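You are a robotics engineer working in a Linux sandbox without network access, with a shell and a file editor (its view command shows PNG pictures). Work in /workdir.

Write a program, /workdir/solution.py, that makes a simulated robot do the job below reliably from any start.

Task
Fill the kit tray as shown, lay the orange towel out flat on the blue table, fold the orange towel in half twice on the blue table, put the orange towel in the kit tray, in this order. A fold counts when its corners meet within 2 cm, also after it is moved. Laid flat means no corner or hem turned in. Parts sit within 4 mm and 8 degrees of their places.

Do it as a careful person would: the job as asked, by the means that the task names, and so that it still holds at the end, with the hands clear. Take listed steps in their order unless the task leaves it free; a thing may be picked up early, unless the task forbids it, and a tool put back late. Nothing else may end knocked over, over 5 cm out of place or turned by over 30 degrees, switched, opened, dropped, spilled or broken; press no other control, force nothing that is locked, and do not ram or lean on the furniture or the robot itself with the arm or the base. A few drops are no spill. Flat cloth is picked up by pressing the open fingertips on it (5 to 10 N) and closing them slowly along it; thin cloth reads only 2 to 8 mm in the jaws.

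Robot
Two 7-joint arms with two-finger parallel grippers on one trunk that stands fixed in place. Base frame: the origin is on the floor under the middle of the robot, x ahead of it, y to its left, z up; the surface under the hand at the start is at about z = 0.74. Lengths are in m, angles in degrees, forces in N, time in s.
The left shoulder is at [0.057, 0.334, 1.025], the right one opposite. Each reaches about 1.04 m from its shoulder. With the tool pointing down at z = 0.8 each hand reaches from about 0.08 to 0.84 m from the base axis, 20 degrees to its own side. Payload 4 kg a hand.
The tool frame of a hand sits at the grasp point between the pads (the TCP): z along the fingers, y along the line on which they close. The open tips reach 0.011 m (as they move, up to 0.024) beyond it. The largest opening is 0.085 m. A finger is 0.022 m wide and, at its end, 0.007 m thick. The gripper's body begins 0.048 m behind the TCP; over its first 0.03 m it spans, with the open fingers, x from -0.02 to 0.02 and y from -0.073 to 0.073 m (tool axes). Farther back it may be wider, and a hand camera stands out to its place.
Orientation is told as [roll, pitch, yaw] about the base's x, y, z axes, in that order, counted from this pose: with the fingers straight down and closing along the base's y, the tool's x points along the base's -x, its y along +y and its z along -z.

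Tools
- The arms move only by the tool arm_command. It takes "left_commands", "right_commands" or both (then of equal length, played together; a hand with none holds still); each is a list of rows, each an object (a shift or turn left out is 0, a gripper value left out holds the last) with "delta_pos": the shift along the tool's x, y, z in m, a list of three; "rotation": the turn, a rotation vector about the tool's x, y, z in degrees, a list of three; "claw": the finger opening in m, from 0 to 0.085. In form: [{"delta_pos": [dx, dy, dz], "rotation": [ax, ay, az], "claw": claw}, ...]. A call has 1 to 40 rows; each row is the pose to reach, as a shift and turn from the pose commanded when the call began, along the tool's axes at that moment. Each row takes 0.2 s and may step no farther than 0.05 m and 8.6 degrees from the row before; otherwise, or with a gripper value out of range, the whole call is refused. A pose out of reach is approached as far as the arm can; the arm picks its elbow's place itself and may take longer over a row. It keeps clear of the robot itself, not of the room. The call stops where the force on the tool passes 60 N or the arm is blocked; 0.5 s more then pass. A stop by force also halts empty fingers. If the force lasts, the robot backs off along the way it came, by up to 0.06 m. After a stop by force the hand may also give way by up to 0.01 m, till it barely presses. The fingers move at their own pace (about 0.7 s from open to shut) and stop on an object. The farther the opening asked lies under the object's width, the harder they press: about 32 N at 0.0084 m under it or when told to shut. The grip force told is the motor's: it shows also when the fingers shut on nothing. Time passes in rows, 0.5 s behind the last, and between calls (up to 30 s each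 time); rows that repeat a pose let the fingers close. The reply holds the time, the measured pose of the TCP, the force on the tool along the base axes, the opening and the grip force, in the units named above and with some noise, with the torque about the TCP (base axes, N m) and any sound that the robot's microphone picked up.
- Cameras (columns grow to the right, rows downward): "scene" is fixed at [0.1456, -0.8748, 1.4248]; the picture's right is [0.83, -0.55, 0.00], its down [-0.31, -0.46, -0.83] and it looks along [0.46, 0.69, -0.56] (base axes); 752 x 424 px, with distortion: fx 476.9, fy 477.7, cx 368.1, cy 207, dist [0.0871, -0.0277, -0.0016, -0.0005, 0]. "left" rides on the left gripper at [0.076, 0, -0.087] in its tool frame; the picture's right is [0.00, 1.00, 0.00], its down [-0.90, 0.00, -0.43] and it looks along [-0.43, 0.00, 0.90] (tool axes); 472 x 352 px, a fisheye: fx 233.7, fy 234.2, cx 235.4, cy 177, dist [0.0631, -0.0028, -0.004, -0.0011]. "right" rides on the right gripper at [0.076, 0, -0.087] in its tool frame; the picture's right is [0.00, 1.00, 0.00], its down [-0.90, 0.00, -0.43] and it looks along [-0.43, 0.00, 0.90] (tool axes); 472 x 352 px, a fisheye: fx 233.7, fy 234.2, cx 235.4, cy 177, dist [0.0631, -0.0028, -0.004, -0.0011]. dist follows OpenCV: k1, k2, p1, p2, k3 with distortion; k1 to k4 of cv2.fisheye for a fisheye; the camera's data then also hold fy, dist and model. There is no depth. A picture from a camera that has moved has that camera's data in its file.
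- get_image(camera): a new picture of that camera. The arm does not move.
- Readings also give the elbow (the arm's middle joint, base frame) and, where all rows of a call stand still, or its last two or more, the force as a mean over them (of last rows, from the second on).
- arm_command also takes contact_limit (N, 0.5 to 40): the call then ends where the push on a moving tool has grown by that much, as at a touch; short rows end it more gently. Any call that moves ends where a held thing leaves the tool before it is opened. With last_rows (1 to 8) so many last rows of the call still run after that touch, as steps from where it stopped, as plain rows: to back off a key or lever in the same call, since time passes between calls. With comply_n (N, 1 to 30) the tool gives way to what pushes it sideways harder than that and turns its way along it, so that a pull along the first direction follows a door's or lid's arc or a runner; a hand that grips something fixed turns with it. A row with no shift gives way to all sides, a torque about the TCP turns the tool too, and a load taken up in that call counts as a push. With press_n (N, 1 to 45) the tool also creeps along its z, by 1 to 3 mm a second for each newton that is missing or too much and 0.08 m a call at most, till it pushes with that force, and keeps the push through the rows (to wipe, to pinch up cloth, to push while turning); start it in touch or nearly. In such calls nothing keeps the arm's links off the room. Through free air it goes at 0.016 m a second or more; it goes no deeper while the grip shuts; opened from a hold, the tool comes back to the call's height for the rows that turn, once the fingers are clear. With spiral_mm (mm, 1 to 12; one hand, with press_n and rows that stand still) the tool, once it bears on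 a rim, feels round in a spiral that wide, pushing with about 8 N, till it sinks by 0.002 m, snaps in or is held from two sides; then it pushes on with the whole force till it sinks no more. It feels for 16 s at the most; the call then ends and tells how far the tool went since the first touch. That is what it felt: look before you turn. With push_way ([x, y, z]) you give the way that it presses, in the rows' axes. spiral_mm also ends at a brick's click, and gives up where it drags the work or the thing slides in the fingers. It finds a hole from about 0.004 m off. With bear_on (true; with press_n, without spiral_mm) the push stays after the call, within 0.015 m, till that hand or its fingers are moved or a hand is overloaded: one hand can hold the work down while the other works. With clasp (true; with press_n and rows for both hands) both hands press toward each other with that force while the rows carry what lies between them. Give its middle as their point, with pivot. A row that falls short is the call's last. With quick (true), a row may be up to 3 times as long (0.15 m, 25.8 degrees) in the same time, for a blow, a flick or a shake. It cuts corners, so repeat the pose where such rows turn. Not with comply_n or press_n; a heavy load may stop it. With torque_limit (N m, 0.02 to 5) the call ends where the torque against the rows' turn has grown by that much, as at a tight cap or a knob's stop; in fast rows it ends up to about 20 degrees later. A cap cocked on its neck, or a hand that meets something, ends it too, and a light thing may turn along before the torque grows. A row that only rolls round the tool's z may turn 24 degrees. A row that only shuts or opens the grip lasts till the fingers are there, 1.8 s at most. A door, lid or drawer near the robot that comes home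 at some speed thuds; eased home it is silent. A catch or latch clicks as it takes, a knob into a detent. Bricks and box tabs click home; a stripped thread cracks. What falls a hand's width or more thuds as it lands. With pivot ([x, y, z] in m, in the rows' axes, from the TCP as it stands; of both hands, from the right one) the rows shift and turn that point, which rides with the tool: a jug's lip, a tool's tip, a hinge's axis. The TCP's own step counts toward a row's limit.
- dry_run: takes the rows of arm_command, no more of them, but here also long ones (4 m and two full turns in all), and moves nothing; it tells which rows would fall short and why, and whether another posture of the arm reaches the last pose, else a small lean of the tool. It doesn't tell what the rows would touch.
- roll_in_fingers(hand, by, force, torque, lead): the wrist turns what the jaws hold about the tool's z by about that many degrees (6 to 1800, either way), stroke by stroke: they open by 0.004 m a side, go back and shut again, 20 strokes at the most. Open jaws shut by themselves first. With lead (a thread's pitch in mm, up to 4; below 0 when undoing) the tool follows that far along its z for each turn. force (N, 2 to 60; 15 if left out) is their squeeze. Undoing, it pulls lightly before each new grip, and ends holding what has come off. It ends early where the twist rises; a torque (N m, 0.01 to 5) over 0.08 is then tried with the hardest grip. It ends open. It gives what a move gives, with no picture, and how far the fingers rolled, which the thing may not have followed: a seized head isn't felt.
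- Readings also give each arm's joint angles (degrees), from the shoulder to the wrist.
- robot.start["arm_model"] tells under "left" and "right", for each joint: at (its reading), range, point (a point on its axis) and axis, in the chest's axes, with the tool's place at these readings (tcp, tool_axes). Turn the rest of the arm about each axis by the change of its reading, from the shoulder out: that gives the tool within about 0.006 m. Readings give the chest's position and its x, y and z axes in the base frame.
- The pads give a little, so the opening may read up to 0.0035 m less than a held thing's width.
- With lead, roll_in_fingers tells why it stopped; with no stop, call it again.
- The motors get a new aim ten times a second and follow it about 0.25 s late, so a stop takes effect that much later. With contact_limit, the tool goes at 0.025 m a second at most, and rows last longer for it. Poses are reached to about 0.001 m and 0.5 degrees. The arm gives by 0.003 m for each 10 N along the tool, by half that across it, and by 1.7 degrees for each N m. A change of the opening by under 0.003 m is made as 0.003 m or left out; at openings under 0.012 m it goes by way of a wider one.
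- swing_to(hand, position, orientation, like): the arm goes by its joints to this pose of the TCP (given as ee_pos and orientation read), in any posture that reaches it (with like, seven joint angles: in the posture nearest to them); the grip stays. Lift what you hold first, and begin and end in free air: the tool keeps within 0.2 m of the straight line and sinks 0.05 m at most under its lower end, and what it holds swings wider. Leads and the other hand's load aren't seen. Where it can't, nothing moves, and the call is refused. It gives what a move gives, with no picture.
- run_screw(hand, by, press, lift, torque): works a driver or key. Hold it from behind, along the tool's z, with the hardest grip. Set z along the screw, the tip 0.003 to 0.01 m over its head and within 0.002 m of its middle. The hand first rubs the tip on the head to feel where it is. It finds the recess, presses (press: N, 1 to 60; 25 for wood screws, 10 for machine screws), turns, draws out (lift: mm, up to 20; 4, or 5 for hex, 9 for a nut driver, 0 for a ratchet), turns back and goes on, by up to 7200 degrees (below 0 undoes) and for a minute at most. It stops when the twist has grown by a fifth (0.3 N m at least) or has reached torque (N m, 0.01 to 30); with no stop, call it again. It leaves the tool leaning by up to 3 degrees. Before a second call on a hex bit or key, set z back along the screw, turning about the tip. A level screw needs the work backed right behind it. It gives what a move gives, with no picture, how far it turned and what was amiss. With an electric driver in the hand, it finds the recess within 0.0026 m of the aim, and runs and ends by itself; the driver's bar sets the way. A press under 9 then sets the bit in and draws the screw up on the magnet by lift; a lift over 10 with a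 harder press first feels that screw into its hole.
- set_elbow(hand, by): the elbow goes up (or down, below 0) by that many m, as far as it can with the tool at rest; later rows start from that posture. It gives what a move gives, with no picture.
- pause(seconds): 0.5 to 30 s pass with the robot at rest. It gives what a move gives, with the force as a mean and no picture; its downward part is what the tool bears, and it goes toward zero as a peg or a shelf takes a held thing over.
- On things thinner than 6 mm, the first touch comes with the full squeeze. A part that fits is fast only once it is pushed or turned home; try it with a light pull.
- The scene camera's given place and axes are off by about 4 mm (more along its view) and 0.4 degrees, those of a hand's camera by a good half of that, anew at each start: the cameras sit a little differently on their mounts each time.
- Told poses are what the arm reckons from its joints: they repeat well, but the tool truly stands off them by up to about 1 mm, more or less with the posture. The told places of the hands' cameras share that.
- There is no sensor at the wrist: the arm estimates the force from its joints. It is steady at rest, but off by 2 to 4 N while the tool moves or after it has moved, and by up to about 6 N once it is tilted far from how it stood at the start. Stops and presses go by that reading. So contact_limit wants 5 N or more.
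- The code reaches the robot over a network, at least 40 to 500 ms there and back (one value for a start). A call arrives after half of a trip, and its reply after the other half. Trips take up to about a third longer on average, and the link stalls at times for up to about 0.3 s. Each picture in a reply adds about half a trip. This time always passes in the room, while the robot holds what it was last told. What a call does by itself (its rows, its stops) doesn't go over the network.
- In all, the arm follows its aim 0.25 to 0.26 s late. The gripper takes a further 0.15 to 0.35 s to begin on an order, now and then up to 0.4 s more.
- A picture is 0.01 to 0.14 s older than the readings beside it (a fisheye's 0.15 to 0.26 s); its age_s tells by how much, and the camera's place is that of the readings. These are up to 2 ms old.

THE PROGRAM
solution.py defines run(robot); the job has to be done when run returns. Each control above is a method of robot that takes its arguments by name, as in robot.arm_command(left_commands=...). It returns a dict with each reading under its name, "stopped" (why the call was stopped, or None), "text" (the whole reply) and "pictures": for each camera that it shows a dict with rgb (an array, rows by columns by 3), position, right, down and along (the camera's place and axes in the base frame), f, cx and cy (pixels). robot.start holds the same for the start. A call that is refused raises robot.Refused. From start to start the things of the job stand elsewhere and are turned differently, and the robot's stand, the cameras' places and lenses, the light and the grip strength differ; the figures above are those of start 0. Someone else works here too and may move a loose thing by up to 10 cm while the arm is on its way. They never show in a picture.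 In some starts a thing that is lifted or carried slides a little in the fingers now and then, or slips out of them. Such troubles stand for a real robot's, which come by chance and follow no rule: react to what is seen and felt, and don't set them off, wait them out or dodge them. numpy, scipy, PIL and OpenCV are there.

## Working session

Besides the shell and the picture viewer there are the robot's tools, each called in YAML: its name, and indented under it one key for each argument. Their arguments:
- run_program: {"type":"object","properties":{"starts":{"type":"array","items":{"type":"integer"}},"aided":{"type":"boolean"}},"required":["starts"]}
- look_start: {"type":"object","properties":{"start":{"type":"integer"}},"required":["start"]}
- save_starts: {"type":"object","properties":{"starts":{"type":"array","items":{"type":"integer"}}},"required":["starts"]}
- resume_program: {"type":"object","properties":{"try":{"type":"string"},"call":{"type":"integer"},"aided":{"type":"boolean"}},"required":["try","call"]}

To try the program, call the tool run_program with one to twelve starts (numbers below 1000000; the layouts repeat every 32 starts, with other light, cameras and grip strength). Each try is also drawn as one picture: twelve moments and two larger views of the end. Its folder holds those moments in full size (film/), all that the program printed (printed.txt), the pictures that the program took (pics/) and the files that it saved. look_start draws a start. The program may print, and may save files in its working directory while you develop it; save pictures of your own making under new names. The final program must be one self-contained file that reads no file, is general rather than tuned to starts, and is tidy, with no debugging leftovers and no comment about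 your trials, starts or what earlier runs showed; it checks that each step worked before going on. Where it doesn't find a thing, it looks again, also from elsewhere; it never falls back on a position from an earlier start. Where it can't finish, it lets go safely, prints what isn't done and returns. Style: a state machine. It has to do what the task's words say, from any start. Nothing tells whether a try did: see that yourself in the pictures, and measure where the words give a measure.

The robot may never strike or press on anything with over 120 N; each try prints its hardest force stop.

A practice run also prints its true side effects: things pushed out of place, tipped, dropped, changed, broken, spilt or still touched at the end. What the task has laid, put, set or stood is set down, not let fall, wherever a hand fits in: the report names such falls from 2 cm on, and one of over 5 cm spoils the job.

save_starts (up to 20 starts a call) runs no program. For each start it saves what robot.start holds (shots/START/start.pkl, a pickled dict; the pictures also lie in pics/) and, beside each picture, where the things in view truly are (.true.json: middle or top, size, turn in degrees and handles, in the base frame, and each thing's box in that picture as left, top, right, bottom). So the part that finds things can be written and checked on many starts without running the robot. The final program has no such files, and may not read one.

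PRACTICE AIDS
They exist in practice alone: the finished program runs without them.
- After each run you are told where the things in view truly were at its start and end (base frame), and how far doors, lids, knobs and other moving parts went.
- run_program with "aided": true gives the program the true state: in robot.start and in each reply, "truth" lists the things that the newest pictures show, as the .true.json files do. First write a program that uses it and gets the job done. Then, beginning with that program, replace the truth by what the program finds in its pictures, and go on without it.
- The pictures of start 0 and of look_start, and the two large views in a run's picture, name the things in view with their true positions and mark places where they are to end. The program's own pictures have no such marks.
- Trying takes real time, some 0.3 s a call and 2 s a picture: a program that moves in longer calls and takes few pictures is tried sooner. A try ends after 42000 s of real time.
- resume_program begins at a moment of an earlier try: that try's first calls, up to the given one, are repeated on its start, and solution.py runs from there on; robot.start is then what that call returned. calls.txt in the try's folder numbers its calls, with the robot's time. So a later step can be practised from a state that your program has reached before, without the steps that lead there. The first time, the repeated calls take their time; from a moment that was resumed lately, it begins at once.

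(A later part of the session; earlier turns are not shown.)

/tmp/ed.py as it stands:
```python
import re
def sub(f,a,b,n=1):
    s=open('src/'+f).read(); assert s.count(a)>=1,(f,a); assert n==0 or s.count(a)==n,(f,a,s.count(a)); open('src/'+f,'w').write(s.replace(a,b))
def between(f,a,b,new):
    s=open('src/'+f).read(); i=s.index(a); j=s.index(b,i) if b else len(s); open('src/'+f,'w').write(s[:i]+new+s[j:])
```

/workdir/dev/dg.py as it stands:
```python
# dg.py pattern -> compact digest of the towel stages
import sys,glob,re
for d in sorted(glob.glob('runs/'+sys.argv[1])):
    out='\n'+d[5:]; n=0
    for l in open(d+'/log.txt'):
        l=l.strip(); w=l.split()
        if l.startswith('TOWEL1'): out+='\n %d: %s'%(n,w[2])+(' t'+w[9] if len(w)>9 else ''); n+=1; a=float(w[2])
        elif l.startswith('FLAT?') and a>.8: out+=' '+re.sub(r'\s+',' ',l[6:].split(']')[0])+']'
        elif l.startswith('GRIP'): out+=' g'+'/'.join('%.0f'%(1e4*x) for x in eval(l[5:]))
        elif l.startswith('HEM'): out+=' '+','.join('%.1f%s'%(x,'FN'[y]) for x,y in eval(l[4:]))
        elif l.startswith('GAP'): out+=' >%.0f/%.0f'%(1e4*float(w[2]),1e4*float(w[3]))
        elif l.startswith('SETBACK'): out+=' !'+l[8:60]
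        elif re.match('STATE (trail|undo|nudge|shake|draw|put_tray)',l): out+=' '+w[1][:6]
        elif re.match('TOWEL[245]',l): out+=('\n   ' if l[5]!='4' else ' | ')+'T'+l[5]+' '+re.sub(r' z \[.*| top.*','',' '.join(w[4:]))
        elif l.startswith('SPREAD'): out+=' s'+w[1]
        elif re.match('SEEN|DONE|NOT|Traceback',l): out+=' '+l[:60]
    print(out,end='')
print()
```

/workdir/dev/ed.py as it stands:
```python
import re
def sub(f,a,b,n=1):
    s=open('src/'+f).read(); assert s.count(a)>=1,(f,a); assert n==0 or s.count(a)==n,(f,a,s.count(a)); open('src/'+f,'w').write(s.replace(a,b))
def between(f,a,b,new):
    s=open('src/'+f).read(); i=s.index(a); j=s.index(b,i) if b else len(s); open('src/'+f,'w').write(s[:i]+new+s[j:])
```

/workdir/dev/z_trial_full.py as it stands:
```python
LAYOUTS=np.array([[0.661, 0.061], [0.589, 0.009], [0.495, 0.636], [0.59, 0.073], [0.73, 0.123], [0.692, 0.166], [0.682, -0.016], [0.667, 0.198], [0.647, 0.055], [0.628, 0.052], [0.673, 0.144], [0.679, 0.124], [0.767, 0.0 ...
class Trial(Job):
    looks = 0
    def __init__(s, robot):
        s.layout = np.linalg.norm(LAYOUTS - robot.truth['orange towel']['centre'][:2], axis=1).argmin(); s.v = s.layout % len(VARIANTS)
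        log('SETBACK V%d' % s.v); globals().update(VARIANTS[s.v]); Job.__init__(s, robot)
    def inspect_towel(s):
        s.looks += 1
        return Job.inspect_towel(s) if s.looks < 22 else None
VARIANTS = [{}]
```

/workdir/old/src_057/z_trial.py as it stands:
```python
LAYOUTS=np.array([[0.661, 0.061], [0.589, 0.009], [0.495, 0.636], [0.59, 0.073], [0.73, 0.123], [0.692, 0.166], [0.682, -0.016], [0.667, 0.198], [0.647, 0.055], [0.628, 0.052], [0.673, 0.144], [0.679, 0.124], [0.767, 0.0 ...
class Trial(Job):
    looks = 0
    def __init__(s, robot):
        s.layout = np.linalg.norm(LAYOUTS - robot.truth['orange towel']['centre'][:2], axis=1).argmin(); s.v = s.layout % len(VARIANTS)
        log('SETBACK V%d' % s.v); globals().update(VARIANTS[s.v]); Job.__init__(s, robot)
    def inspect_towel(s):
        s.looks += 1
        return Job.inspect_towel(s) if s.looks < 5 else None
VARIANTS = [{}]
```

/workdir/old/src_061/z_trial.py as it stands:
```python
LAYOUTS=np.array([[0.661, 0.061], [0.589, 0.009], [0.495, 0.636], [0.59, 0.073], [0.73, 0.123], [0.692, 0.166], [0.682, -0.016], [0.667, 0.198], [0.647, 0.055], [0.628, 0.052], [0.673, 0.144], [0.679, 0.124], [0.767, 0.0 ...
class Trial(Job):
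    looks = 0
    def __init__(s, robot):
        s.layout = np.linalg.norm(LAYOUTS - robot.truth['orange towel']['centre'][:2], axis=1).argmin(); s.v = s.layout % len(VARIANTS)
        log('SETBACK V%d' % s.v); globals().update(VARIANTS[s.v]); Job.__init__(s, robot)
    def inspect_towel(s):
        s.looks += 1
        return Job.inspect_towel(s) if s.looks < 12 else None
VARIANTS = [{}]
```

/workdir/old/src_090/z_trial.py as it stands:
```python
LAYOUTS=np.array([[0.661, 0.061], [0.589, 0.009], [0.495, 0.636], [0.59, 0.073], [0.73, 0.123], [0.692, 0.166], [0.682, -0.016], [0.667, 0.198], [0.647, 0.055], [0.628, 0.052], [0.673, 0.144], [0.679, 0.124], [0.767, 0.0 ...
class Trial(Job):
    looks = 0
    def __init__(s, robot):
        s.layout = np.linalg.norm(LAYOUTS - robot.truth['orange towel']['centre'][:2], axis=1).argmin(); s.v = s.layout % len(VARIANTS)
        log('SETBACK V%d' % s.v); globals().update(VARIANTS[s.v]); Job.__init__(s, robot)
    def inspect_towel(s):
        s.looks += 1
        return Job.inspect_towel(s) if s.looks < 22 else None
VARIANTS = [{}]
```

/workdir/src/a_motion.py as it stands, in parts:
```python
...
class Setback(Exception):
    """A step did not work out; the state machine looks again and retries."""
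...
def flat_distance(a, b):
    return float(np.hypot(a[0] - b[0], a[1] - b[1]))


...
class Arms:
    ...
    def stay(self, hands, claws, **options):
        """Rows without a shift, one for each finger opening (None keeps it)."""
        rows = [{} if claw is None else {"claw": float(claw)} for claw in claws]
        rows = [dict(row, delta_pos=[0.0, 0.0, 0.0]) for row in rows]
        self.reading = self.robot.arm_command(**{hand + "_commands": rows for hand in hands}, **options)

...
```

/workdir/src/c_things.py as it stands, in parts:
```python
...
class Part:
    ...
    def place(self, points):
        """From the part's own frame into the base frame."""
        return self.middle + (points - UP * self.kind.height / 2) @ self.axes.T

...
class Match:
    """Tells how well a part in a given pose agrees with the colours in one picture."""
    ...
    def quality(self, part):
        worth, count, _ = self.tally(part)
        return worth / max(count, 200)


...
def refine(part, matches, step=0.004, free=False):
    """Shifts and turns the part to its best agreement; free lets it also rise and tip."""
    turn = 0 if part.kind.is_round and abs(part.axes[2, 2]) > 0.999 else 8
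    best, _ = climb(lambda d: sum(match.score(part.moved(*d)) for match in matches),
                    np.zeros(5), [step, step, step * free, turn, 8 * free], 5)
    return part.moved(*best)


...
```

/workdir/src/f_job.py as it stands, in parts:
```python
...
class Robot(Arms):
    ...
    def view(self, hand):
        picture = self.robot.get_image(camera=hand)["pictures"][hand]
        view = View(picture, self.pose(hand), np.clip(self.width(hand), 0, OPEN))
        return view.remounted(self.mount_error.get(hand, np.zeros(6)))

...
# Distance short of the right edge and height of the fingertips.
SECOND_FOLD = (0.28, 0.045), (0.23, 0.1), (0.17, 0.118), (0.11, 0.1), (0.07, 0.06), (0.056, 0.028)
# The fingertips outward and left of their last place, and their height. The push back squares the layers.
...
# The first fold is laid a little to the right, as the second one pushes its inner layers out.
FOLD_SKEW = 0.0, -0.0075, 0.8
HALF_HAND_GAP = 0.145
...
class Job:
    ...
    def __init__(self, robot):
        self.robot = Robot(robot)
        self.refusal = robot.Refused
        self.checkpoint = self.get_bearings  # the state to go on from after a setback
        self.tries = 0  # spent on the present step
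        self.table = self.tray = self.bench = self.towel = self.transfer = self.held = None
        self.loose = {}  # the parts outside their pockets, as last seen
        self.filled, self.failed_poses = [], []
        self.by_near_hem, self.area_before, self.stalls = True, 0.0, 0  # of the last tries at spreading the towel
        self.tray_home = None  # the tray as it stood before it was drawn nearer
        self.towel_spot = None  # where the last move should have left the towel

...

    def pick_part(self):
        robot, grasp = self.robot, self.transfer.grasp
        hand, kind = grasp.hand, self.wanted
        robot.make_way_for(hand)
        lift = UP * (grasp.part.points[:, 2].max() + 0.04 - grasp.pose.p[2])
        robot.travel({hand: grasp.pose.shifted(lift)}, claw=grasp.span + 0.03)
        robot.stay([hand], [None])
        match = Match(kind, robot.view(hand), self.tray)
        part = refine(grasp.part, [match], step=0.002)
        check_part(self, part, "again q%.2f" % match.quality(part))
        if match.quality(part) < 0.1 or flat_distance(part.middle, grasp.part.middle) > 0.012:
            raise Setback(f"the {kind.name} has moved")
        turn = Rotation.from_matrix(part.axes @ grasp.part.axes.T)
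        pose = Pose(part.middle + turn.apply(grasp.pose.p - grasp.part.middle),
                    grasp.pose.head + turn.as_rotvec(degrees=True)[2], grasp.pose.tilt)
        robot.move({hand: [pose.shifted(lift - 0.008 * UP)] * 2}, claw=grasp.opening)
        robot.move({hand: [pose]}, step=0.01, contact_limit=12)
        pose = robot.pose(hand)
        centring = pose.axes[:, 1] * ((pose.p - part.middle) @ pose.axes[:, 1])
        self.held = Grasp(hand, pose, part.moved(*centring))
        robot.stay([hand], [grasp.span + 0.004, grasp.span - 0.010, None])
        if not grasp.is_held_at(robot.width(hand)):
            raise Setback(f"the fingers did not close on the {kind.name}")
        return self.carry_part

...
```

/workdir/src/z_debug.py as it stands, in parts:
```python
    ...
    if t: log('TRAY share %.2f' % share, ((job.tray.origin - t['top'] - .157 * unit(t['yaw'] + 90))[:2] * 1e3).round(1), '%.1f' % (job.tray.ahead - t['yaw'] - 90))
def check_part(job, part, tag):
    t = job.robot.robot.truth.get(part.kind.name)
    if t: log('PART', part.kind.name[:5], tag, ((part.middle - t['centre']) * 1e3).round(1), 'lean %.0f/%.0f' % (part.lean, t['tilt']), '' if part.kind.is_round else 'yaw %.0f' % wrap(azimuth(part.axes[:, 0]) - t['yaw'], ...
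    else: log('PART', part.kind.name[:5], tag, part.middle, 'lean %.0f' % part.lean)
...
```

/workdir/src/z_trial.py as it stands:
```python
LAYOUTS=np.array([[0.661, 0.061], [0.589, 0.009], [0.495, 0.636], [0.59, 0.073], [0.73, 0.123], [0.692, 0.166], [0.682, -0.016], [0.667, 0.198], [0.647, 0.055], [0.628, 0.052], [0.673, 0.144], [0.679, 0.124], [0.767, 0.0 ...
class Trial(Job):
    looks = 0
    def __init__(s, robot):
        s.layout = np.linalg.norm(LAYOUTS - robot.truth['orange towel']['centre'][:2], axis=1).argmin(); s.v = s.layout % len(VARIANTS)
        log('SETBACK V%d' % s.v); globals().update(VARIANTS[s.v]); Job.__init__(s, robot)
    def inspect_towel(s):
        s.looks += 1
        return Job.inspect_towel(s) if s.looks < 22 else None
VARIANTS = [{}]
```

```bash
cd /workdir && cat > /tmp/e.py <<'EOF'
exec(open('dev/ed.py').read())
sub('f_job.py', '''    def pick_part(self):
''', '''    def look_again(self, hand, part):
        """The part as it shows from just above. If it does not, it has to be found twice at the same place."""
        self.robot.stay([hand], [None])
        match = Match(part.kind, self.robot.view(hand), self.tray)
        seen = refine(part, [match], step=0.002)
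        check_part(self, seen, "again q%.2f" % match.quality(seen))
        if match.quality(seen) > 0.1 and flat_distance(seen.middle, part.middle) < 0.012:
            return seen
        if self.doubted and flat_distance(self.doubted.middle, part.middle) < 0.005:
            return part
        self.doubted = part
        raise Setback(f"the {part.kind.name} seems to have moved")

    def pick_part(self):
''', 1)
sub('f_job.py', '''        robot.stay([hand], [None])
        match = Match(kind, robot.view(hand), self.tray)
        part = refine(grasp.part, [match], step=0.002)
        check_part(self, part, "again q%.2f" % match.quality(part))
        if match.quality(part) < 0.1 or flat_distance(part.middle, grasp.part.middle) > 0.012:
            raise Setback(f"the {kind.name} has moved")
''', '''        part = self.look_again(hand, grasp.part)
''', 1)
sub('f_job.py', 'self.transfer = self.held = None', 'self.transfer = self.held = self.doubted = None', 1)
sub('z_debug.py', '''def check_part(job, part, tag):
''', '''def check_part(job, part, tag):
    if isinstance(part, dict): return [check_part(job, p, tag) for p in part.values()]
''', 1)
sub('f_job.py', 'FOLD_SKEW = 0.0, -0.0075, 0.8', 'FOLD_SKEW = 0.0, -0.0055, 0.8', 1)
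sub('f_job.py', '(0.07, 0.06), (0.056, 0.028)', '(0.072, 0.06), (0.058, 0.028)', 1)
EOF
python3 /tmp/e.py; cp dev/z_trial_full.py src/z_trial.py; sh build.sh
```

```text
(no output)
```

run_program:
  starts: [218,219,220,221,222,223,224,225,227,228,229,230]
  aided: true

```text
start 218: the program ran to its end; ended at 891 s after 404 calls; force stops 0; side effects: none; picture: runs/091_start218/film.png
truly, at the start (base frame, m): gloss bottle middle [0.648, 0.336, 0.798], turned 19.0 degrees; rain repellent bottle middle [0.733, 0.221, 0.783], turned -126.0 degrees; scent vial middle [0.492, 0.215, 0.773], turned -178.0 degrees; wax pot middle [0.548, 0.293, 0.764], turned 170.0 degrees; applicator block middle [0.718, 0.338, 0.766], turned 46.0 degrees; orange towel middle [0.739, 0.081, 0.759], its own corners [[0.779, 0.163, 0.743], [0.833, 0.027, 0.749], [0.762, -0.043, 0.743], [0.625, 0.218, 0.743]], 35% lying open; blue table top [0.844, -0.11, 0.74], turned -90.0 degrees; kit tray top [0.645, -0.445, 0.744], turned -90.0 degrees
truly, at the end (base frame, m): gloss bottle middle [0.804, -0.348, 0.806], turned -26.0 degrees; rain repellent bottle middle [0.804, -0.396, 0.791], turned -108.0 degrees; scent vial middle [0.804, -0.436, 0.781], turned -37.0 degrees; wax pot middle [0.805, -0.489, 0.772], turned 64.0 degrees; applicator block middle [0.805, -0.546, 0.774], turned 90.0 degrees; orange towel middle [0.641, -0.435, 0.756], its own corners [[0.726, -0.498, 0.765], [0.715, -0.509, 0.747], [0.719, -0.512, 0.751], [0.721, -0.513, 0.756]], 26% lying open; blue table top [0.844, -0.11, 0.74], turned -90.0 degrees; kit tray top [0.647, -0.446, 0.744], turned -90.0 degrees; folded t-shirt middle [0.715, 0.878, 0.769], turned -89.0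 degrees
Setback in carry_part: a move ended early (stopped in row 17 (right hand): the held thing left the tool; the commanded pose is now the measured one)
Setback in choose_move: a move ended early (out of reach)
Done: the tray is filled, and the towel lies folded in it.

start 219: the program ran to its end; ended at 817 s after 340 calls; force stops 0; side effects: none; picture: runs/091_start219/film.png
truly, at the start (base frame, m): gloss bottle middle [0.526, 0.003, 0.798], turned -28.0 degrees; rain repellent bottle middle [0.54, 0.327, 0.783], turned -66.0 degrees; scent vial middle [0.693, 0.419, 0.773], turned 64.0 degrees; wax pot middle [0.636, 0.338, 0.764], turned -131.0 degrees; applicator block middle [0.468, 0.2, 0.766], turned -153.0 degrees; orange towel middle [0.683, 0.106, 0.76], its own corners [[0.719, 0.189, 0.743], [0.781, 0.057, 0.747], [0.699, -0.025, 0.743], [0.564, 0.206, 0.743]], 34% lying open; blue table top [0.794, -0.06, 0.74], turned -90.0 degrees; kit tray top [0.595, -0.395, 0.744], turned -90.0 degrees
truly, at the end (base frame, m): gloss bottle middle [0.753, -0.299, 0.806], turned -58.0 degrees; rain repellent bottle middle [0.753, -0.346, 0.791], turned -50.0 degrees; scent vial middle [0.752, -0.388, 0.781], turned 71.0 degrees; wax pot middle [0.753, -0.44, 0.772], turned 102.0 degrees; applicator block middle [0.753, -0.496, 0.774], turned 90.0 degrees; orange towel middle [0.591, -0.39, 0.756], its own corners [[0.677, -0.448, 0.767], [0.675, -0.453, 0.747], [0.679, -0.462, 0.749], [0.68, -0.464, 0.757]], 26% lying open; blue table top [0.794, -0.06, 0.74], turned -90.0 degrees; kit tray top [0.595, -0.396, 0.744], turned -90.0 degrees; wheel nut middle [0.54, -1.0, 0.755], turned -90.0 degrees; folded t-shirt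 middle [0.665, 0.928, 0.769], turned -89.0 degrees; folded t-shirt middle [0.661, 0.918, 0.749], turned -91.0 degrees; wheel nut middle [0.635, -0.99, 0.755], turned -90.0 degrees
Done: the tray is filled, and the towel lies folded in it.

start 220: the program ran to its end; ended at 742 s after 307 calls; force stops 0; side effects: none; picture: runs/091_start220/film.png
truly, at the start (base frame, m): gloss bottle middle [0.461, 0.427, 0.798], turned 125.0 degrees; rain repellent bottle middle [0.447, 0.243, 0.783], turned -98.0 degrees; scent vial middle [0.53, 0.345, 0.773], turned 124.0 degrees; wax pot middle [0.439, 0.157, 0.764], turned -13.0 degrees; applicator block middle [0.824, 0.368, 0.766], turned 116.0 degrees; orange towel middle [0.633, 0.089, 0.76], its own corners [[0.681, 0.133, 0.743], [0.698, -0.002, 0.748], [0.614, -0.041, 0.757], [0.573, 0.249, 0.743]], 34% lying open; blue table top [0.744, -0.11, 0.74], turned -90.0 degrees; kit tray top [0.545, -0.445, 0.744], turned -90.0 degrees; kit tray middle [0.58, -0.445, 0.756], turned -90.0 degrees
truly, at the end (base frame, m): gloss bottle middle [0.702, -0.348, 0.806], turned 59.0 degrees; rain repellent bottle middle [0.702, -0.396, 0.791], turned 112.0 degrees; scent vial middle [0.701, -0.436, 0.781], turned 150.0 degrees; wax pot middle [0.701, -0.488, 0.772], turned -117.0 degrees; applicator block middle [0.703, -0.544, 0.774], turned -90.0 degrees; orange towel middle [0.545, -0.434, 0.756], its own corners [[0.628, -0.503, 0.765], [0.63, -0.493, 0.747], [0.631, -0.509, 0.747], [0.627, -0.515, 0.748]], 27% lying open; blue table top [0.744, -0.11, 0.74], turned -90.0 degrees; kit tray top [0.545, -0.444, 0.744], turned -90.0 degrees; folded t-shirt middle [0.615, 0.878, 0.769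], turned -89.0 degrees; folded t-shirt middle [0.611, 0.868, 0.749], turned -91.0 degrees; wheel nut middle [0.49, -1.05, 0.755], turned -90.0 degrees; wheel nut middle [0.585, -1.04, 0.755], turned -90.0 degrees
Done: the tray is filled, and the towel lies folded in it.

start 221: the program ran to its end; ended at 807 s after 346 calls; force stops 0; side effects: none; picture: runs/091_start221/film.png
truly, at the start (base frame, m): gloss bottle middle [0.516, 0.237, 0.798], turned -63.0 degrees; rain repellent bottle middle [0.785, 0.267, 0.783], turned 2.0 degrees; scent vial middle [0.703, 0.245, 0.773], turned -43.0 degrees; wax pot middle [0.489, 0.338, 0.764], turned -160.0 degrees; applicator block middle [0.426, 0.124, 0.766], turned 84.0 degrees; orange towel middle [0.612, 0.015, 0.759], its own corners [[0.654, 0.09, 0.743], [0.7, -0.05, 0.747], [0.602, -0.12, 0.743], [0.517, 0.12, 0.743]], 35% lying open; blue table top [0.744, -0.16, 0.74], turned -90.0 degrees; kit tray top [0.545, -0.495, 0.744], turned -90.0 degrees
truly, at the end (base frame, m): gloss bottle middle [0.702, -0.399, 0.806], turned -109.0 degrees; rain repellent bottle middle [0.703, -0.448, 0.791], turned -167.0 degrees; scent vial middle [0.702, -0.489, 0.781], turned 164.0 degrees; wax pot middle [0.702, -0.54, 0.772], turned -172.0 degrees; applicator block middle [0.701, -0.597, 0.774], turned -90.0 degrees; orange towel middle [0.545, -0.485, 0.756], its own corners [[0.62, -0.56, 0.764], [0.621, -0.553, 0.747], [0.623, -0.57, 0.747], [0.622, -0.573, 0.752]], 26% lying open; blue table top [0.744, -0.16, 0.74], turned -90.0 degrees; kit tray top [0.545, -0.496, 0.744], turned -90.0 degrees; folded t-shirt middle [0.615, 0.828, 0.769], turned -89.0 degrees; folded t-shirt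 middle [0.611, 0.818, 0.749], turned -91.0 degrees; wheel nut middle [0.49, -1.1, 0.755], turned -90.0 degrees
Setback in pick_part: the applicator block seems to have moved
Done: the tray is filled, and the towel lies folded in it.

start 222: the program ran to its end; ended at 1256 s after 541 calls; force stops 0; side effects: kit towel on the floor; picture: runs/091_start222/film.png
truly, at the start (base frame, m): gloss bottle middle [0.481, 0.415, 0.798], turned -141.0 degrees; rain repellent bottle middle [0.749, 0.392, 0.783], turned 88.0 degrees; scent vial middle [0.486, 0.116, 0.773], turned -105.0 degrees; wax pot middle [0.693, 0.278, 0.764], turned 45.0 degrees; applicator block middle [0.472, 0.219, 0.766], turned -138.0 degrees; orange towel middle [0.66, 0.089, 0.76], its own corners [[0.702, 0.175, 0.743], [0.758, 0.038, 0.744], [0.669, -0.053, 0.756], [0.548, 0.218, 0.743]], 35% lying open; blue table top [0.794, -0.06, 0.74], turned -90.0 degrees; kit tray top [0.595, -0.395, 0.744], turned -90.0 degrees
truly, at the end (base frame, m): gloss bottle middle [0.755, -0.297, 0.806], turned 158.0 degrees; rain repellent bottle middle [0.755, -0.345, 0.791], turned 96.0 degrees; scent vial middle [0.755, -0.386, 0.781], turned -74.0 degrees; wax pot middle [0.755, -0.438, 0.772], turned -82.0 degrees; applicator block middle [0.755, -0.495, 0.774], turned 90.0 degrees; orange towel middle [0.414, -0.027, 0.022], its own corners [[0.403, 0.152, 0.016], [0.514, -0.006, 0.003], [0.458, -0.004, 0.049], [0.349, 0.019, 0.003]], 27% lying open; blue table top [0.794, -0.06, 0.74], turned -90.0 degrees; kit tray top [0.597, -0.395, 0.744], turned -90.0 degrees; wheel nut middle [0.54, -1.0, 0.755], turned -90.0 degrees; folded t-shirt middle [0.665, 0.928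, 0.769], turned -89.0 degrees; folded t-shirt middle [0.661, 0.918, 0.749], turned -91.0 degrees; wheel nut middle [0.635, -0.99, 0.755], turned -90.0 degrees
Setback in shake_out: the fingers missed a layer of the towel
Setback in pick_towel_up: the fingers missed a layer of the towel
Setback in inspect_towel: the towel is not in sight
Setback in inspect_towel: the towel is not in sight
Setback in inspect_towel: the towel is not in sight
Setback in inspect_towel: the towel is not in sight
Setback in inspect_towel: the towel is not in sight
Setback in inspect_towel: the towel is not in sight
Setback in inspect_towel: the towel is not in sight
Setback in inspect_towel: the towel is not in sight
Setback in inspect_towel: the towel is not in sight
Setback in inspect_towel: the towel is not in sight
Setback in inspect_towel: the towel is not in sight
Setback in inspect_towel: the towel is not in sight
Setback in inspect_towel: the towel is not in sight
Setback in inspect_towel: the towel is not in sight
Setback in inspect_towel: the towel is not in sight
Setback in inspect_towel: the towel is not in sight

start 223: the program ran to its end; ended at 864 s after 372 calls; force stops 0; side effects: none; picture: runs/091_start223/film.png
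truly, at the start (base frame, m): gloss bottle middle [0.482, 0.274, 0.798], turned -113.0 degrees; rain repellent bottle middle [0.544, 0.25, 0.783], turned -94.0 degrees; scent vial middle [0.67, 0.206, 0.773], turned 12.0 degrees; wax pot middle [0.44, 0.11, 0.764], turned -68.0 degrees; applicator block middle [0.566, 0.393, 0.766], turned 18.0 degrees; orange towel middle [0.643, -0.006, 0.76], its own corners [[0.689, 0.038, 0.743], [0.708, -0.099, 0.745], [0.626, -0.136, 0.757], [0.574, 0.157, 0.743]], 35% lying open; blue table top [0.744, -0.16, 0.74], turned -90.0 degrees; kit tray top [0.545, -0.495, 0.744], turned -90.0 degrees
truly, at the end (base frame, m): gloss bottle middle [0.702, -0.398, 0.806], turned -173.0 degrees; rain repellent bottle middle [0.702, -0.446, 0.791], turned -49.0 degrees; scent vial middle [0.702, -0.488, 0.781], turned -134.0 degrees; wax pot middle [0.702, -0.539, 0.772], turned 156.0 degrees; applicator block middle [0.702, -0.596, 0.774], turned -90.0 degrees; orange towel middle [0.543, -0.49, 0.756], its own corners [[0.629, -0.546, 0.77], [0.631, -0.55, 0.747], [0.631, -0.562, 0.747], [0.632, -0.562, 0.757]], 26% lying open; blue table top [0.744, -0.16, 0.74], turned -90.0 degrees; kit tray top [0.545, -0.495, 0.744], turned -90.0 degrees; folded t-shirt middle [0.615, 0.828, 0.769], turned -89.0 degrees; folded t-shirt middle [0.611, 0.818, 0.749], turned -91.0 degrees; wheel nut middle [0.49, -1.1, 0.755], turned -90.0 degrees
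Setback in insert_part: the wax pot does not go into its pocket
Done: the tray is filled, and the towel lies folded in it.

start 224: the program ran to its end; ended at 786 s after 354 calls; force stops 0; side effects: none; picture: runs/091_start224/film.png
truly, at the start (base frame, m): gloss bottle middle [0.771, 0.319, 0.798], turned 16.0 degrees; rain repellent bottle middle [0.522, 0.451, 0.783], turned 104.0 degrees; scent vial middle [0.456, -0.041, 0.773], turned 102.0 degrees; wax pot middle [0.582, 0.357, 0.764], turned 113.0 degrees; applicator block middle [0.687, 0.208, 0.766], turned -104.0 degrees; orange towel middle [0.661, 0.061, 0.76], its own corners [[0.711, 0.133, 0.743], [0.746, -0.009, 0.748], [0.653, -0.071, 0.743], [0.568, 0.214, 0.743]], 36% lying open; blue table top [0.744, -0.11, 0.74], turned -90.0 degrees; kit tray top [0.545, -0.445, 0.744], turned -90.0 degrees
truly, at the end (base frame, m): gloss bottle middle [0.702, -0.35, 0.806], turned -63.0 degrees; rain repellent bottle middle [0.702, -0.399, 0.791], turned -82.0 degrees; scent vial middle [0.702, -0.44, 0.781], turned -18.0 degrees; wax pot middle [0.701, -0.491, 0.772], turned -24.0 degrees; applicator block middle [0.701, -0.546, 0.774], turned 90.0 degrees; orange towel middle [0.547, -0.437, 0.756], its own corners [[0.624, -0.508, 0.765], [0.629, -0.506, 0.747], [0.628, -0.516, 0.747], [0.628, -0.519, 0.752]], 27% lying open; blue table top [0.744, -0.11, 0.74], turned -90.0 degrees; kit tray top [0.544, -0.446, 0.744], turned -90.0 degrees; folded t-shirt middle [0.615, 0.878, 0.769], turned -89.0 degrees; folded t-shirt middle [0.611, 0.868, 0.749], turned -91.0 degrees; wheel nut middle [0.49, -1.05, 0.755], turned -90.0 degrees; wheel nut middle [0.585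, -1.04, 0.755], turned -90.0 degrees
Done: the tray is filled, and the towel lies folded in it.

start 225: the program ran to its end; ended at 959 s after 447 calls; force stops 0; side effects: none; picture: runs/091_start225/film.png
truly, at the start (base frame, m): gloss bottle middle [0.679, 0.177, 0.798], turned -85.0 degrees; rain repellent bottle middle [0.47, 0.203, 0.783], turned 141.0 degrees; scent vial middle [0.654, 0.234, 0.773], turned 0.0 degrees; wax pot middle [0.427, 0.045, 0.764], turned -146.0 degrees; applicator block middle [0.468, 0.277, 0.766], turned 45.0 degrees; orange towel middle [0.589, 0.009, 0.759], its own corners [[0.638, 0.082, 0.744], [0.676, -0.061, 0.744], [0.561, -0.133, 0.752], [0.501, 0.169, 0.743]], 37% lying open; blue table top [0.744, -0.16, 0.74], turned -90.0 degrees; kit tray top [0.545, -0.495, 0.744], turned -90.0 degrees
truly, at the end (base frame, m): gloss bottle middle [0.702, -0.399, 0.806], turned -143.0 degrees; rain repellent bottle middle [0.702, -0.448, 0.791], turned -10.0 degrees; scent vial middle [0.702, -0.488, 0.781], turned -147.0 degrees; wax pot middle [0.702, -0.541, 0.772], turned 140.0 degrees; applicator block middle [0.702, -0.596, 0.774], turned -90.0 degrees; orange towel middle [0.537, -0.482, 0.757], its own corners [[0.613, -0.549, 0.747], [0.62, -0.555, 0.762], [0.621, -0.553, 0.757], [0.617, -0.561, 0.754]], 25% lying open; blue table top [0.744, -0.16, 0.74], turned -90.0 degrees; kit tray top [0.545, -0.496, 0.744], turned -90.0 degrees; folded t-shirt middle [0.615, 0.828, 0.769], turned -89.0 degrees; folded t-shirt middle [0.611, 0.818, 0.749], turned -91.0 degrees; wheel nut middle [0.49, -1.1, 0.755], turned -90.0 degrees
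Setback in insert_part: the gloss bottle does not go into its pocket
Setback in carry_part: a move ended early (stopped in row 40 (right hand): the held thing left the tool; the commanded pose is now the measured one)
Done: the tray is filled, and the towel lies folded in it.

start 227: the program ran to its end; ended at 737 s after 310 calls; force stops 0; side effects: none; picture: runs/091_start227/film.png
truly, at the start (base frame, m): gloss bottle middle [0.448, 0.126, 0.798], turned 71.0 degrees; rain repellent bottle middle [0.419, 0.006, 0.783], turned 79.0 degrees; scent vial middle [0.717, 0.179, 0.773], turned -67.0 degrees; wax pot middle [0.499, 0.312, 0.764], turned 93.0 degrees; applicator block middle [0.456, 0.218, 0.766], turned -31.0 degrees; orange towel middle [0.59, 0.073, 0.76], its own corners [[0.64, 0.145, 0.743], [0.676, 0.006, 0.746], [0.58, -0.06, 0.743], [0.502, 0.189, 0.743]], 35% lying open; blue table top [0.744, -0.11, 0.74], turned -90.0 degrees; kit tray top [0.545, -0.445, 0.744], turned -90.0 degrees; kit tray middle [0.58, -0.445, 0.756], turned -90.0 degrees
truly, at the end (base frame, m): gloss bottle middle [0.702, -0.348, 0.806], turned 26.0 degrees; rain repellent bottle middle [0.702, -0.397, 0.791], turned -56.0 degrees; scent vial middle [0.701, -0.437, 0.781], turned -21.0 degrees; wax pot middle [0.702, -0.489, 0.772], turned 79.0 degrees; applicator block middle [0.702, -0.545, 0.774], turned -90.0 degrees; orange towel middle [0.541, -0.437, 0.756], its own corners [[0.627, -0.499, 0.767], [0.623, -0.506, 0.747], [0.626, -0.511, 0.75], [0.628, -0.513, 0.756]], 27% lying open; blue table top [0.744, -0.11, 0.74], turned -90.0 degrees; kit tray top [0.545, -0.445, 0.744], turned -90.0 degrees; folded t-shirt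 middle [0.615, 0.878, 0.769], turned -89.0 degrees; folded t-shirt middle [0.611, 0.868, 0.749], turned -91.0 degrees; wheel nut middle [0.49, -1.05, 0.755], turned -90.0 degrees; wheel nut middle [0.585, -1.04, 0.755], turned -90.0 degrees
Done: the tray is filled, and the towel lies folded in it.

start 228: the program ran to its end; ended at 791 s after 378 calls; force stops 0; side effects: none; picture: runs/091_start228/film.png
truly, at the start (base frame, m): gloss bottle middle [0.597, 0.397, 0.798], turned 3.0 degrees; rain repellent bottle middle [0.498, 0.238, 0.783], turned 148.0 degrees; scent vial middle [0.601, 0.303, 0.773], turned 68.0 degrees; wax pot middle [0.727, 0.473, 0.764], turned 43.0 degrees; applicator block middle [0.527, 0.39, 0.766], turned 10.0 degrees; orange towel middle [0.73, 0.123, 0.76], its own corners [[0.767, 0.205, 0.743], [0.826, 0.071, 0.745], [0.745, -0.007, 0.743], [0.608, 0.215, 0.743]], 34% lying open; blue table top [0.794, -0.06, 0.74], turned -90.0 degrees; kit tray top [0.595, -0.395, 0.744], turned -90.0 degrees
truly, at the end (base frame, m): gloss bottle middle [0.751, -0.297, 0.806], turned -63.0 degrees; rain repellent bottle middle [0.753, -0.344, 0.791], turned 178.0 degrees; scent vial middle [0.752, -0.385, 0.781], turned 76.0 degrees; wax pot middle [0.753, -0.438, 0.772], turned -99.0 degrees; applicator block middle [0.752, -0.494, 0.774], turned -90.0 degrees; orange towel middle [0.594, -0.386, 0.756], its own corners [[0.676, -0.453, 0.765], [0.667, -0.459, 0.747], [0.672, -0.467, 0.749], [0.675, -0.467, 0.755]], 26% lying open; blue table top [0.794, -0.06, 0.74], turned -90.0 degrees; kit tray top [0.595, -0.395, 0.744], turned -90.0 degrees; wheel nut middle [0.54, -1.0, 0.755], turned -90.0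 degrees; folded t-shirt middle [0.665, 0.928, 0.769], turned -89.0 degrees; folded t-shirt middle [0.661, 0.918, 0.749], turned -91.0 degrees; wheel nut middle [0.635, -0.99, 0.755], turned -90.0 degrees
Done: the tray is filled, and the towel lies folded in it.

start 229: the program ran to its end; ended at 731 s after 341 calls; force stops 0; side effects: none; picture: runs/091_start229/film.png
truly, at the start (base frame, m): gloss bottle middle [0.48, 0.34, 0.798], turned 25.0 degrees; rain repellent bottle middle [0.743, 0.313, 0.783], turned 75.0 degrees; scent vial middle [0.49, 0.25, 0.773], turned -20.0 degrees; wax pot middle [0.689, 0.423, 0.764], turned -15.0 degrees; applicator block middle [0.74, 0.513, 0.766], turned 105.0 degrees; orange towel middle [0.692, 0.166, 0.76], its own corners [[0.737, 0.238, 0.743], [0.777, 0.097, 0.747], [0.676, 0.033, 0.743], [0.599, 0.279, 0.743]], 35% lying open; blue table top [0.794, -0.01, 0.74], turned -90.0 degrees; kit tray top [0.595, -0.345, 0.744], turned -90.0 degrees
truly, at the end (base frame, m): gloss bottle middle [0.752, -0.247, 0.806], turned -35.0 degrees; rain repellent bottle middle [0.752, -0.295, 0.791], turned 98.0 degrees; scent vial middle [0.752, -0.336, 0.781], turned -5.0 degrees; wax pot middle [0.752, -0.388, 0.772], turned -158.0 degrees; applicator block middle [0.751, -0.445, 0.774], turned -90.0 degrees; orange towel middle [0.59, -0.337, 0.756], its own corners [[0.676, -0.396, 0.765], [0.674, -0.404, 0.747], [0.676, -0.409, 0.751], [0.676, -0.413, 0.756]], 26% lying open; blue table top [0.794, -0.01, 0.74], turned -90.0 degrees; kit tray top [0.595, -0.344, 0.744], turned -90.0 degrees; wheel nut middle [0.54, -0.95, 0.755], turned -90.0 degrees; wheel nut middle [0.635, -0.94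, 0.755], turned -90.0 degrees
Done: the tray is filled, and the towel lies folded in it.

start 230: the program ran to its end; ended at 736 s after 322 calls; force stops 0; side effects: none; picture: runs/091_start230/film.png
truly, at the start (base frame, m): gloss bottle middle [0.622, 0.216, 0.798], turned -87.0 degrees; rain repellent bottle middle [0.456, 0.188, 0.783], turned 14.0 degrees; scent vial middle [0.698, 0.316, 0.773], turned -123.0 degrees; wax pot middle [0.479, 0.0, 0.764], turned -100.0 degrees; applicator block middle [0.493, 0.34, 0.766], turned -6.0 degrees; orange towel middle [0.682, -0.016, 0.759], its own corners [[0.718, 0.059, 0.743], [0.77, -0.082, 0.743], [0.681, -0.147, 0.743], [0.583, 0.133, 0.743]], 36% lying open; blue table top [0.794, -0.16, 0.74], turned -90.0 degrees; kit tray top [0.595, -0.495, 0.744], turned -90.0 degrees; kit tray middle [0.63, -0.495, 0.756], turned -90.0 degrees
truly, at the end (base frame, m): gloss bottle middle [0.754, -0.399, 0.806], turned -132.0 degrees; rain repellent bottle middle [0.754, -0.446, 0.791], turned 13.0 degrees; scent vial middle [0.754, -0.488, 0.781], turned 86.0 degrees; wax pot middle [0.753, -0.54, 0.772], turned 154.0 degrees; applicator block middle [0.754, -0.596, 0.774], turned -90.0 degrees; orange towel middle [0.594, -0.48, 0.756], its own corners [[0.672, -0.557, 0.768], [0.669, -0.548, 0.747], [0.671, -0.563, 0.747], [0.672, -0.564, 0.753]], 26% lying open; blue table top [0.794, -0.16, 0.74], turned -90.0 degrees; kit tray top [0.596, -0.495, 0.744], turned -90.0 degrees; folded t-shirt middle [0.665, 0.828, 0.769], turned -89.0 degrees; folded t-shirt middle [0.661, 0.818, 0.749], turned -91.0 degrees
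Done: the tray is filled, and the towel lies folded in it.
```

```bash
cd /workdir && python3 dev/dg.py "091_*"
```

```text
091_start218 !V0 !a move ended early (stopped in row 17 (right hand):  !a move ended early (out of reach)
 0: 0.35 t74 5.2N g41/37 >41/33
 1: 0.97 t8 [341 331 339 344] g44/30
   T2 357 175 L (-2 -13) R (0 2) s2.2 s11.0 g104 | T4 182 180 (-4 -15) (-4 -15) (-4 -17) MAX 17 s15.0 g118
   T5 189 183 (-5 -15) (-7 -14) (-11 -11) MAX 16 s15.0
091_start219 !V0
 0: 0.33 t75 4.5N,9.4F g60/28 >48/28
 1: 0.97 t14 [330 338 339 342] 1.5N,3.3N,3.4F g60/32 >60/32
 2: 0.97 t10 [336 334 343 342] g43/32
   T2 359 176 L (2 -10) R (-2 -2) s0.0 s9.1 g104 | T4 180 175 (4 -15) (4 -13) (5 -11) MAX 16 s14.9 g136
   T5 185 179 (1 -16) (0 -14) (-3 -5) MAX 16 s19.4
091_start220 !V0
 0: 0.33 t75 4.8N,10.0F,10.5F g39/28 >39/28
 1: 0.98 t8 [342 335 341 342] g39/28
   T2 358 176 L (-3 -13) R (0 2) s1.0 s11.3 g97 | T4 184 179 (-6 -17) (5 -10) (4 -12) MAX 18 s19.0 g113
   T5 194 184 (-2 -12) (3 -6) (3 10) MAX 22 s15.5
091_start221 !V0 !the applicator block seems to have moved
 0: 0.34 t73 4.2N,8.7F g48/27 >45/24
 1: 0.97 t11 [338 338 341 340] g39/27
   T2 358 177 L (0 -7) R (-1 2) s0.0 s5.1 g87 | T4 179 175 (-0 -17) (3 -14) (4 -16) MAX 17 s16.0 g105
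   T5 190 179 (2 -13) (3 -10) (1 7) MAX 20 s15.8
091_start222 !V0
 0: 0.33 t78 5.8N,9.5F,9.9F g77/29 g80 >64/29
 1: 0.96 t14 [318 322 337 340] 2.7F,3.5F,4.3N g26/61 >26/61
 2: 0.97 t9 [338 337 339 336] g64/32
   T2 356 176 L (3 -9) R (-7 -4) s6.1 s7.6 g90 | T4 178 175 (4 -13) (-2 -20) (5 -16) MAX 20 s20.6 shake_ g0 !the fingers missed a layer of the towel | T4 180 174 (0 -17) (-5 -25) (1 -20) MAX 25 s23.0 shake_ g80 trail_
 3: 0.37 t36 5.8N,6.4N,6.5N g67/51 g70 >64/48
 4: 0.24 t31  g64 g0 !the fingers missed a layer of the towel !the towel is not in sight !the towel is not in sight !the towel is not in sight !the towel is not in sight !the towel is not in sight !the towel is not in sight !the towel is not in sight !the towel is not in sight !the towel is not in sight !the towel is not in sight !the towel is not in sight !the towel is not in sight !the towel is not in sight !the towel is not in sight !the towel is not in sight !the towel is not in sight
091_start223 !V0 !the wax pot does not go into its pocket
 0: 0.33 t75 3.8N,9.6F,9.7F g48/28 >44/28
 1: 0.95 t12 [337 328 337 340] 2.0N,3.0F,3.0N g44/32 >44/32
 2: 0.96 t8 [339 334 339 336] g44/32
   T2 356 175 L (0 -14) R (-0 -3) s1.4 s11.0 g136 | T4 176 173 (-1 -13) (2 -15) (2 -13) MAX 15 s15.0 g131
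   T5 182 176 (1 -16) (0 -16) (2 -4) MAX 16 s19.1
091_start224 !V0
 0: 0.34 t76 4.4N,10.3F g49/30 >49/27
 1: 0.96 t12 [339 331 338 344] g49/30
   T2 358 178 L (6 -16) R (0 0) s1.0 s12.6 g106 | T4 181 175 (5 -13) (8 -10) (8 -10) MAX 14 s16.1 g148
   T5 189 180 (4 -11) (4 -8) (5 2) MAX 13 s15.2
091_start225 !V0 !the gloss bottle does not go into its pocket !a move ended early (stopped in row 40 (right hand): 
 0: 0.36 t78 3.6N,8.1F,8.3N g47/27 >23/27
 1: 0.97 t8 [342 328 337 344] 1.4N,2.8N,3.2F g47/31 >47/31
 2: 0.92 t15 [321 337 316 348] 4.5F,7.5F,7.7F g47/55 >43/55
 3: 0.92 t19 [326 342 322 346]  g35 trail_
 4: 0.47 t34 5.4N,6.6N,11.0F g35/47 >31/31
 5: 0.96 t14 [332 339 339 341] g31/43
   T2 361 178 L (7 -19) R (-4 -3) s2.0 s3.2 g129 | T4 179 184 (10 -3) (7 -10) (11 -7) MAX 13 s17.7 g137
   T5 184 188 (1 2) (-3 -6) (-7 6) MAX 13 s7.1
091_start227 !V0
 0: 0.33 t75 5.2N,9.6F,11.0F g68/32 g84 >48/28
 1: 0.97 t19 [321 328 340 342] 2.9F,3.1N,3.4F g32/44 >32/44
 2: 0.97 t10 [339 340 335 334] g44/32
   T2 353 173 L (-4 -7) R (0 0) s1.0 s6.3 g100 | T4 174 180 (-4 -16) (-2 -16) (-3 -16) MAX 16 s15.0 g140
   T5 185 181 (0 -14) (-2 -12) (-4 -7) MAX 14 s16.0
091_start228 !V0
 0: 0.34 t76 3.5N,8.2F,10.2F g72/24 g75 >45/24
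 1: 0.95 t17 [312 313 334 347] 2.7N,3.5F,3.6F g24/39 >24/39
 2: 0.98 t10 [341 343 341 332] g39/27
   T2 357 176 L (1 -6) R (-1 -2) s1.0 s5.0 g93 | T4 180 180 (-3 -16) (-7 -19) (-6 -18) MAX 20 s18.0 g117
   T5 193 184 (-1 -14) (-4 -14) (-9 -6) MAX 15 s17.0
091_start229 !V0
 0: 0.34 t73 3.8N,8.5F g50/29 >47/25
 1: 0.98 t12 [341 339 342 342] g43/32
   T2 358 176 L (1 -9) R (0 2) s1.0 s9.0 g104 | T4 179 179 (-4 -15) (-1 -15) (0 -17) MAX 17 s15.0 g130
   T5 187 182 (-1 -17) (-1 -13) (-3 -8) MAX 17 s18.0
091_start230 !V0
 0: 0.35 t76 3.4N,8.6N,9.3F g40/24 >40/24
 1: 0.97 t12 [344 331 341 344] g40/29
   T2 359 179 L (2 -13) R (1 -0) s1.4 s11.0 g99 | T4 178 183 (0 -10) (1 -11) (1 -11) MAX 11 s11.0 g108
   T5 191 184 (0 -7) (-1 -6) (-3 9) MAX 16 s10.2
```

```bash
cd /workdir; grep -nE "^STATE|pic|GRIP|SETB|TOWEL" runs/091_start222/log.txt | awk -F: '$1>0' | sed -n '/check_second_fold/,$p' | head -60 | cut -c1-110; for s in 220 221; do grep -B3 -A1 "STATE check_second_fold" runs/091_start$s/log.txt | cut -c1-60; done; cat dev/res.py
```

```text
507:STATE check_second_fold
511:   #318 pic right
514:   #321 pic right
516:TOWEL4 area 0.24 size 178 175 (4 -13) (-2 -20) (5 -16) MAX 20 z [21 10  8  3]
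519:   #324 pic right
521:STATE shake_out
526:GRIP [0.0]
529:SETBACK the fingers missed a layer of the towel
530:STATE recover
534:STATE check_second_fold
537:   #336 pic right
540:   #339 pic right
542:TOWEL4 area 0.25 size 180 174 (0 -17) (-5 -25) (1 -20) MAX 25 z [20 10  8  3]
545:   #342 pic right
547:STATE shake_out
552:GRIP [0.008]
554:STATE trail_towel
560:STATE inspect_towel
563:   #355 pic right
566:   #358 pic right
568:TOWEL1 area 0.37 size 269 189 open 0.38 top 36 sides [166  17 158  20]
571:STATE pick_towel_up
581:GRIP [0.0067, 0.0051]
588:GRIP [0.007]
591:STATE spread_towel
605:STATE inspect_towel
609:   #379 pic right
612:   #382 pic right
614:TOWEL1 area 0.24 size 314 142 open 0.33 top 31 sides [172  68 164  46]
617:STATE pick_towel_up
623:GRIP [0.0064]
630:GRIP [0.0]
633:SETBACK the fingers missed a layer of the towel
634:STATE recover
638:STATE inspect_towel
641:   #400 pic right
644:   #403 pic right
645:SETBACK the towel is not in sight
646:STATE recover
650:STATE inspect_towel
653:   #409 pic right
656:   #412 pic right
657:SETBACK the towel is not in sight
658:STATE recover
662:STATE inspect_towel
665:   #418 pic right
668:   #421 pic right
669:SETBACK the towel is not in sight
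670:STATE recover
674:STATE inspect_towel
677:   #427 pic right
680:   #430 pic right
681:SETBACK the towel is not in sight
682:STATE recover
686:STATE inspect_towel
689:   #436 pic right
692:   #439 pic right
693:SETBACK the towel is not in sight
694:STATE recover
698:STATE inspect_towel
   #273 660.0 l [0.544, -0.1165, 0.7926] [0.1, 0.1, -177.9] 
   #274 663.5 l [0.5444, -0.1393, 0.791] [-0.4, -0.2, -177.9
   #275 666.4 l [0.5462, -0.1844, 0.8294] [0.0, 0.2, -177.9]
STATE check_second_fold
   #276 673.1 l [0.3645, 0.7781, 1.0351] [0.4, 14.6, -124.8]
   #312 725.0 l [0.5314, -0.0823, 0.7925] [-0.3, -0.1, -174.
   #313 728.4 l [0.534, -0.1052, 0.7919] [-0.4, 0.2, -174.5]
   #314 731.2 l [0.5385, -0.1494, 0.8301] [0.1, -0.1, -174.5
STATE check_second_fold
   #315 737.8 l [0.3672, 0.7762, 1.0397] [0.0, 14.9, -124.9]
# res.py run call state "overrides" -> z_trial for resuming a dev run at a towel state
import sys,re,pickle,os,numpy as np
run,call,state,over=sys.argv[1],int(sys.argv[2]),sys.argv[3],sys.argv[4]
S=pickle.load(open(f'runs/{run}/views.pkl','rb')); L=open(f'runs/{run}/log.txt').read()
n=max(k for k in S if k<=call); mounts={s['hand']:list(map(float,s['mount'])) for k,s in S.items() if k<=call}
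tb=[float(x) for x in re.search(r'TABLE (.*)',L)[1].split()]
pre=L[:re.search(r'#%d '%call,L).start()]; f=int(re.findall(r'#(\d+) pic',pre[:pre.rindex('TOWEL1')])[-1])
open('src/z_trial.py','w').write(f'''
class Trial(Job):
    def get_bearings(s):
        r = s.robot.robot; r.get_image(camera='scene'); T = r.truth; t = {S[n]['truth']['kit tray_top']}
        s.table = Table(np.array([{tb[0]}, {tb[1]}, 0]), {tb[2]}, 0, 0); s.tray = Tray(np.array(t['top']) + .157 * unit(t['yaw'] + 90), t['yaw'] + 90)
        y = s.table.coordinates(s.tray.origin)[1]; s.table = replace(s.table, right_end=y - .26, left_end=y + .93)
        s.filled = list(KIT); s.robot.mount_error = {{h: np.array(m) for h, m in {mounts}.items()}}
        s.bench = Bench.for_both_arms(s.table, s.tray); s.towel_spot = at_height(T['orange towel']['centre'], TABLE_Z)
        c = np.array({S[f]['truth']['orange towel']['own_corners']}); s.order = np.argsort([(azimuth(p - c.mean(0)) - s.bench.ahead - 90) % 360 for p in c])
        return s.{state}
    def recover(s): return None
    def shake_out(s): return None
    def corners_meet(s, *a): return True
{over}
''')
os.system('sh build.sh')
```

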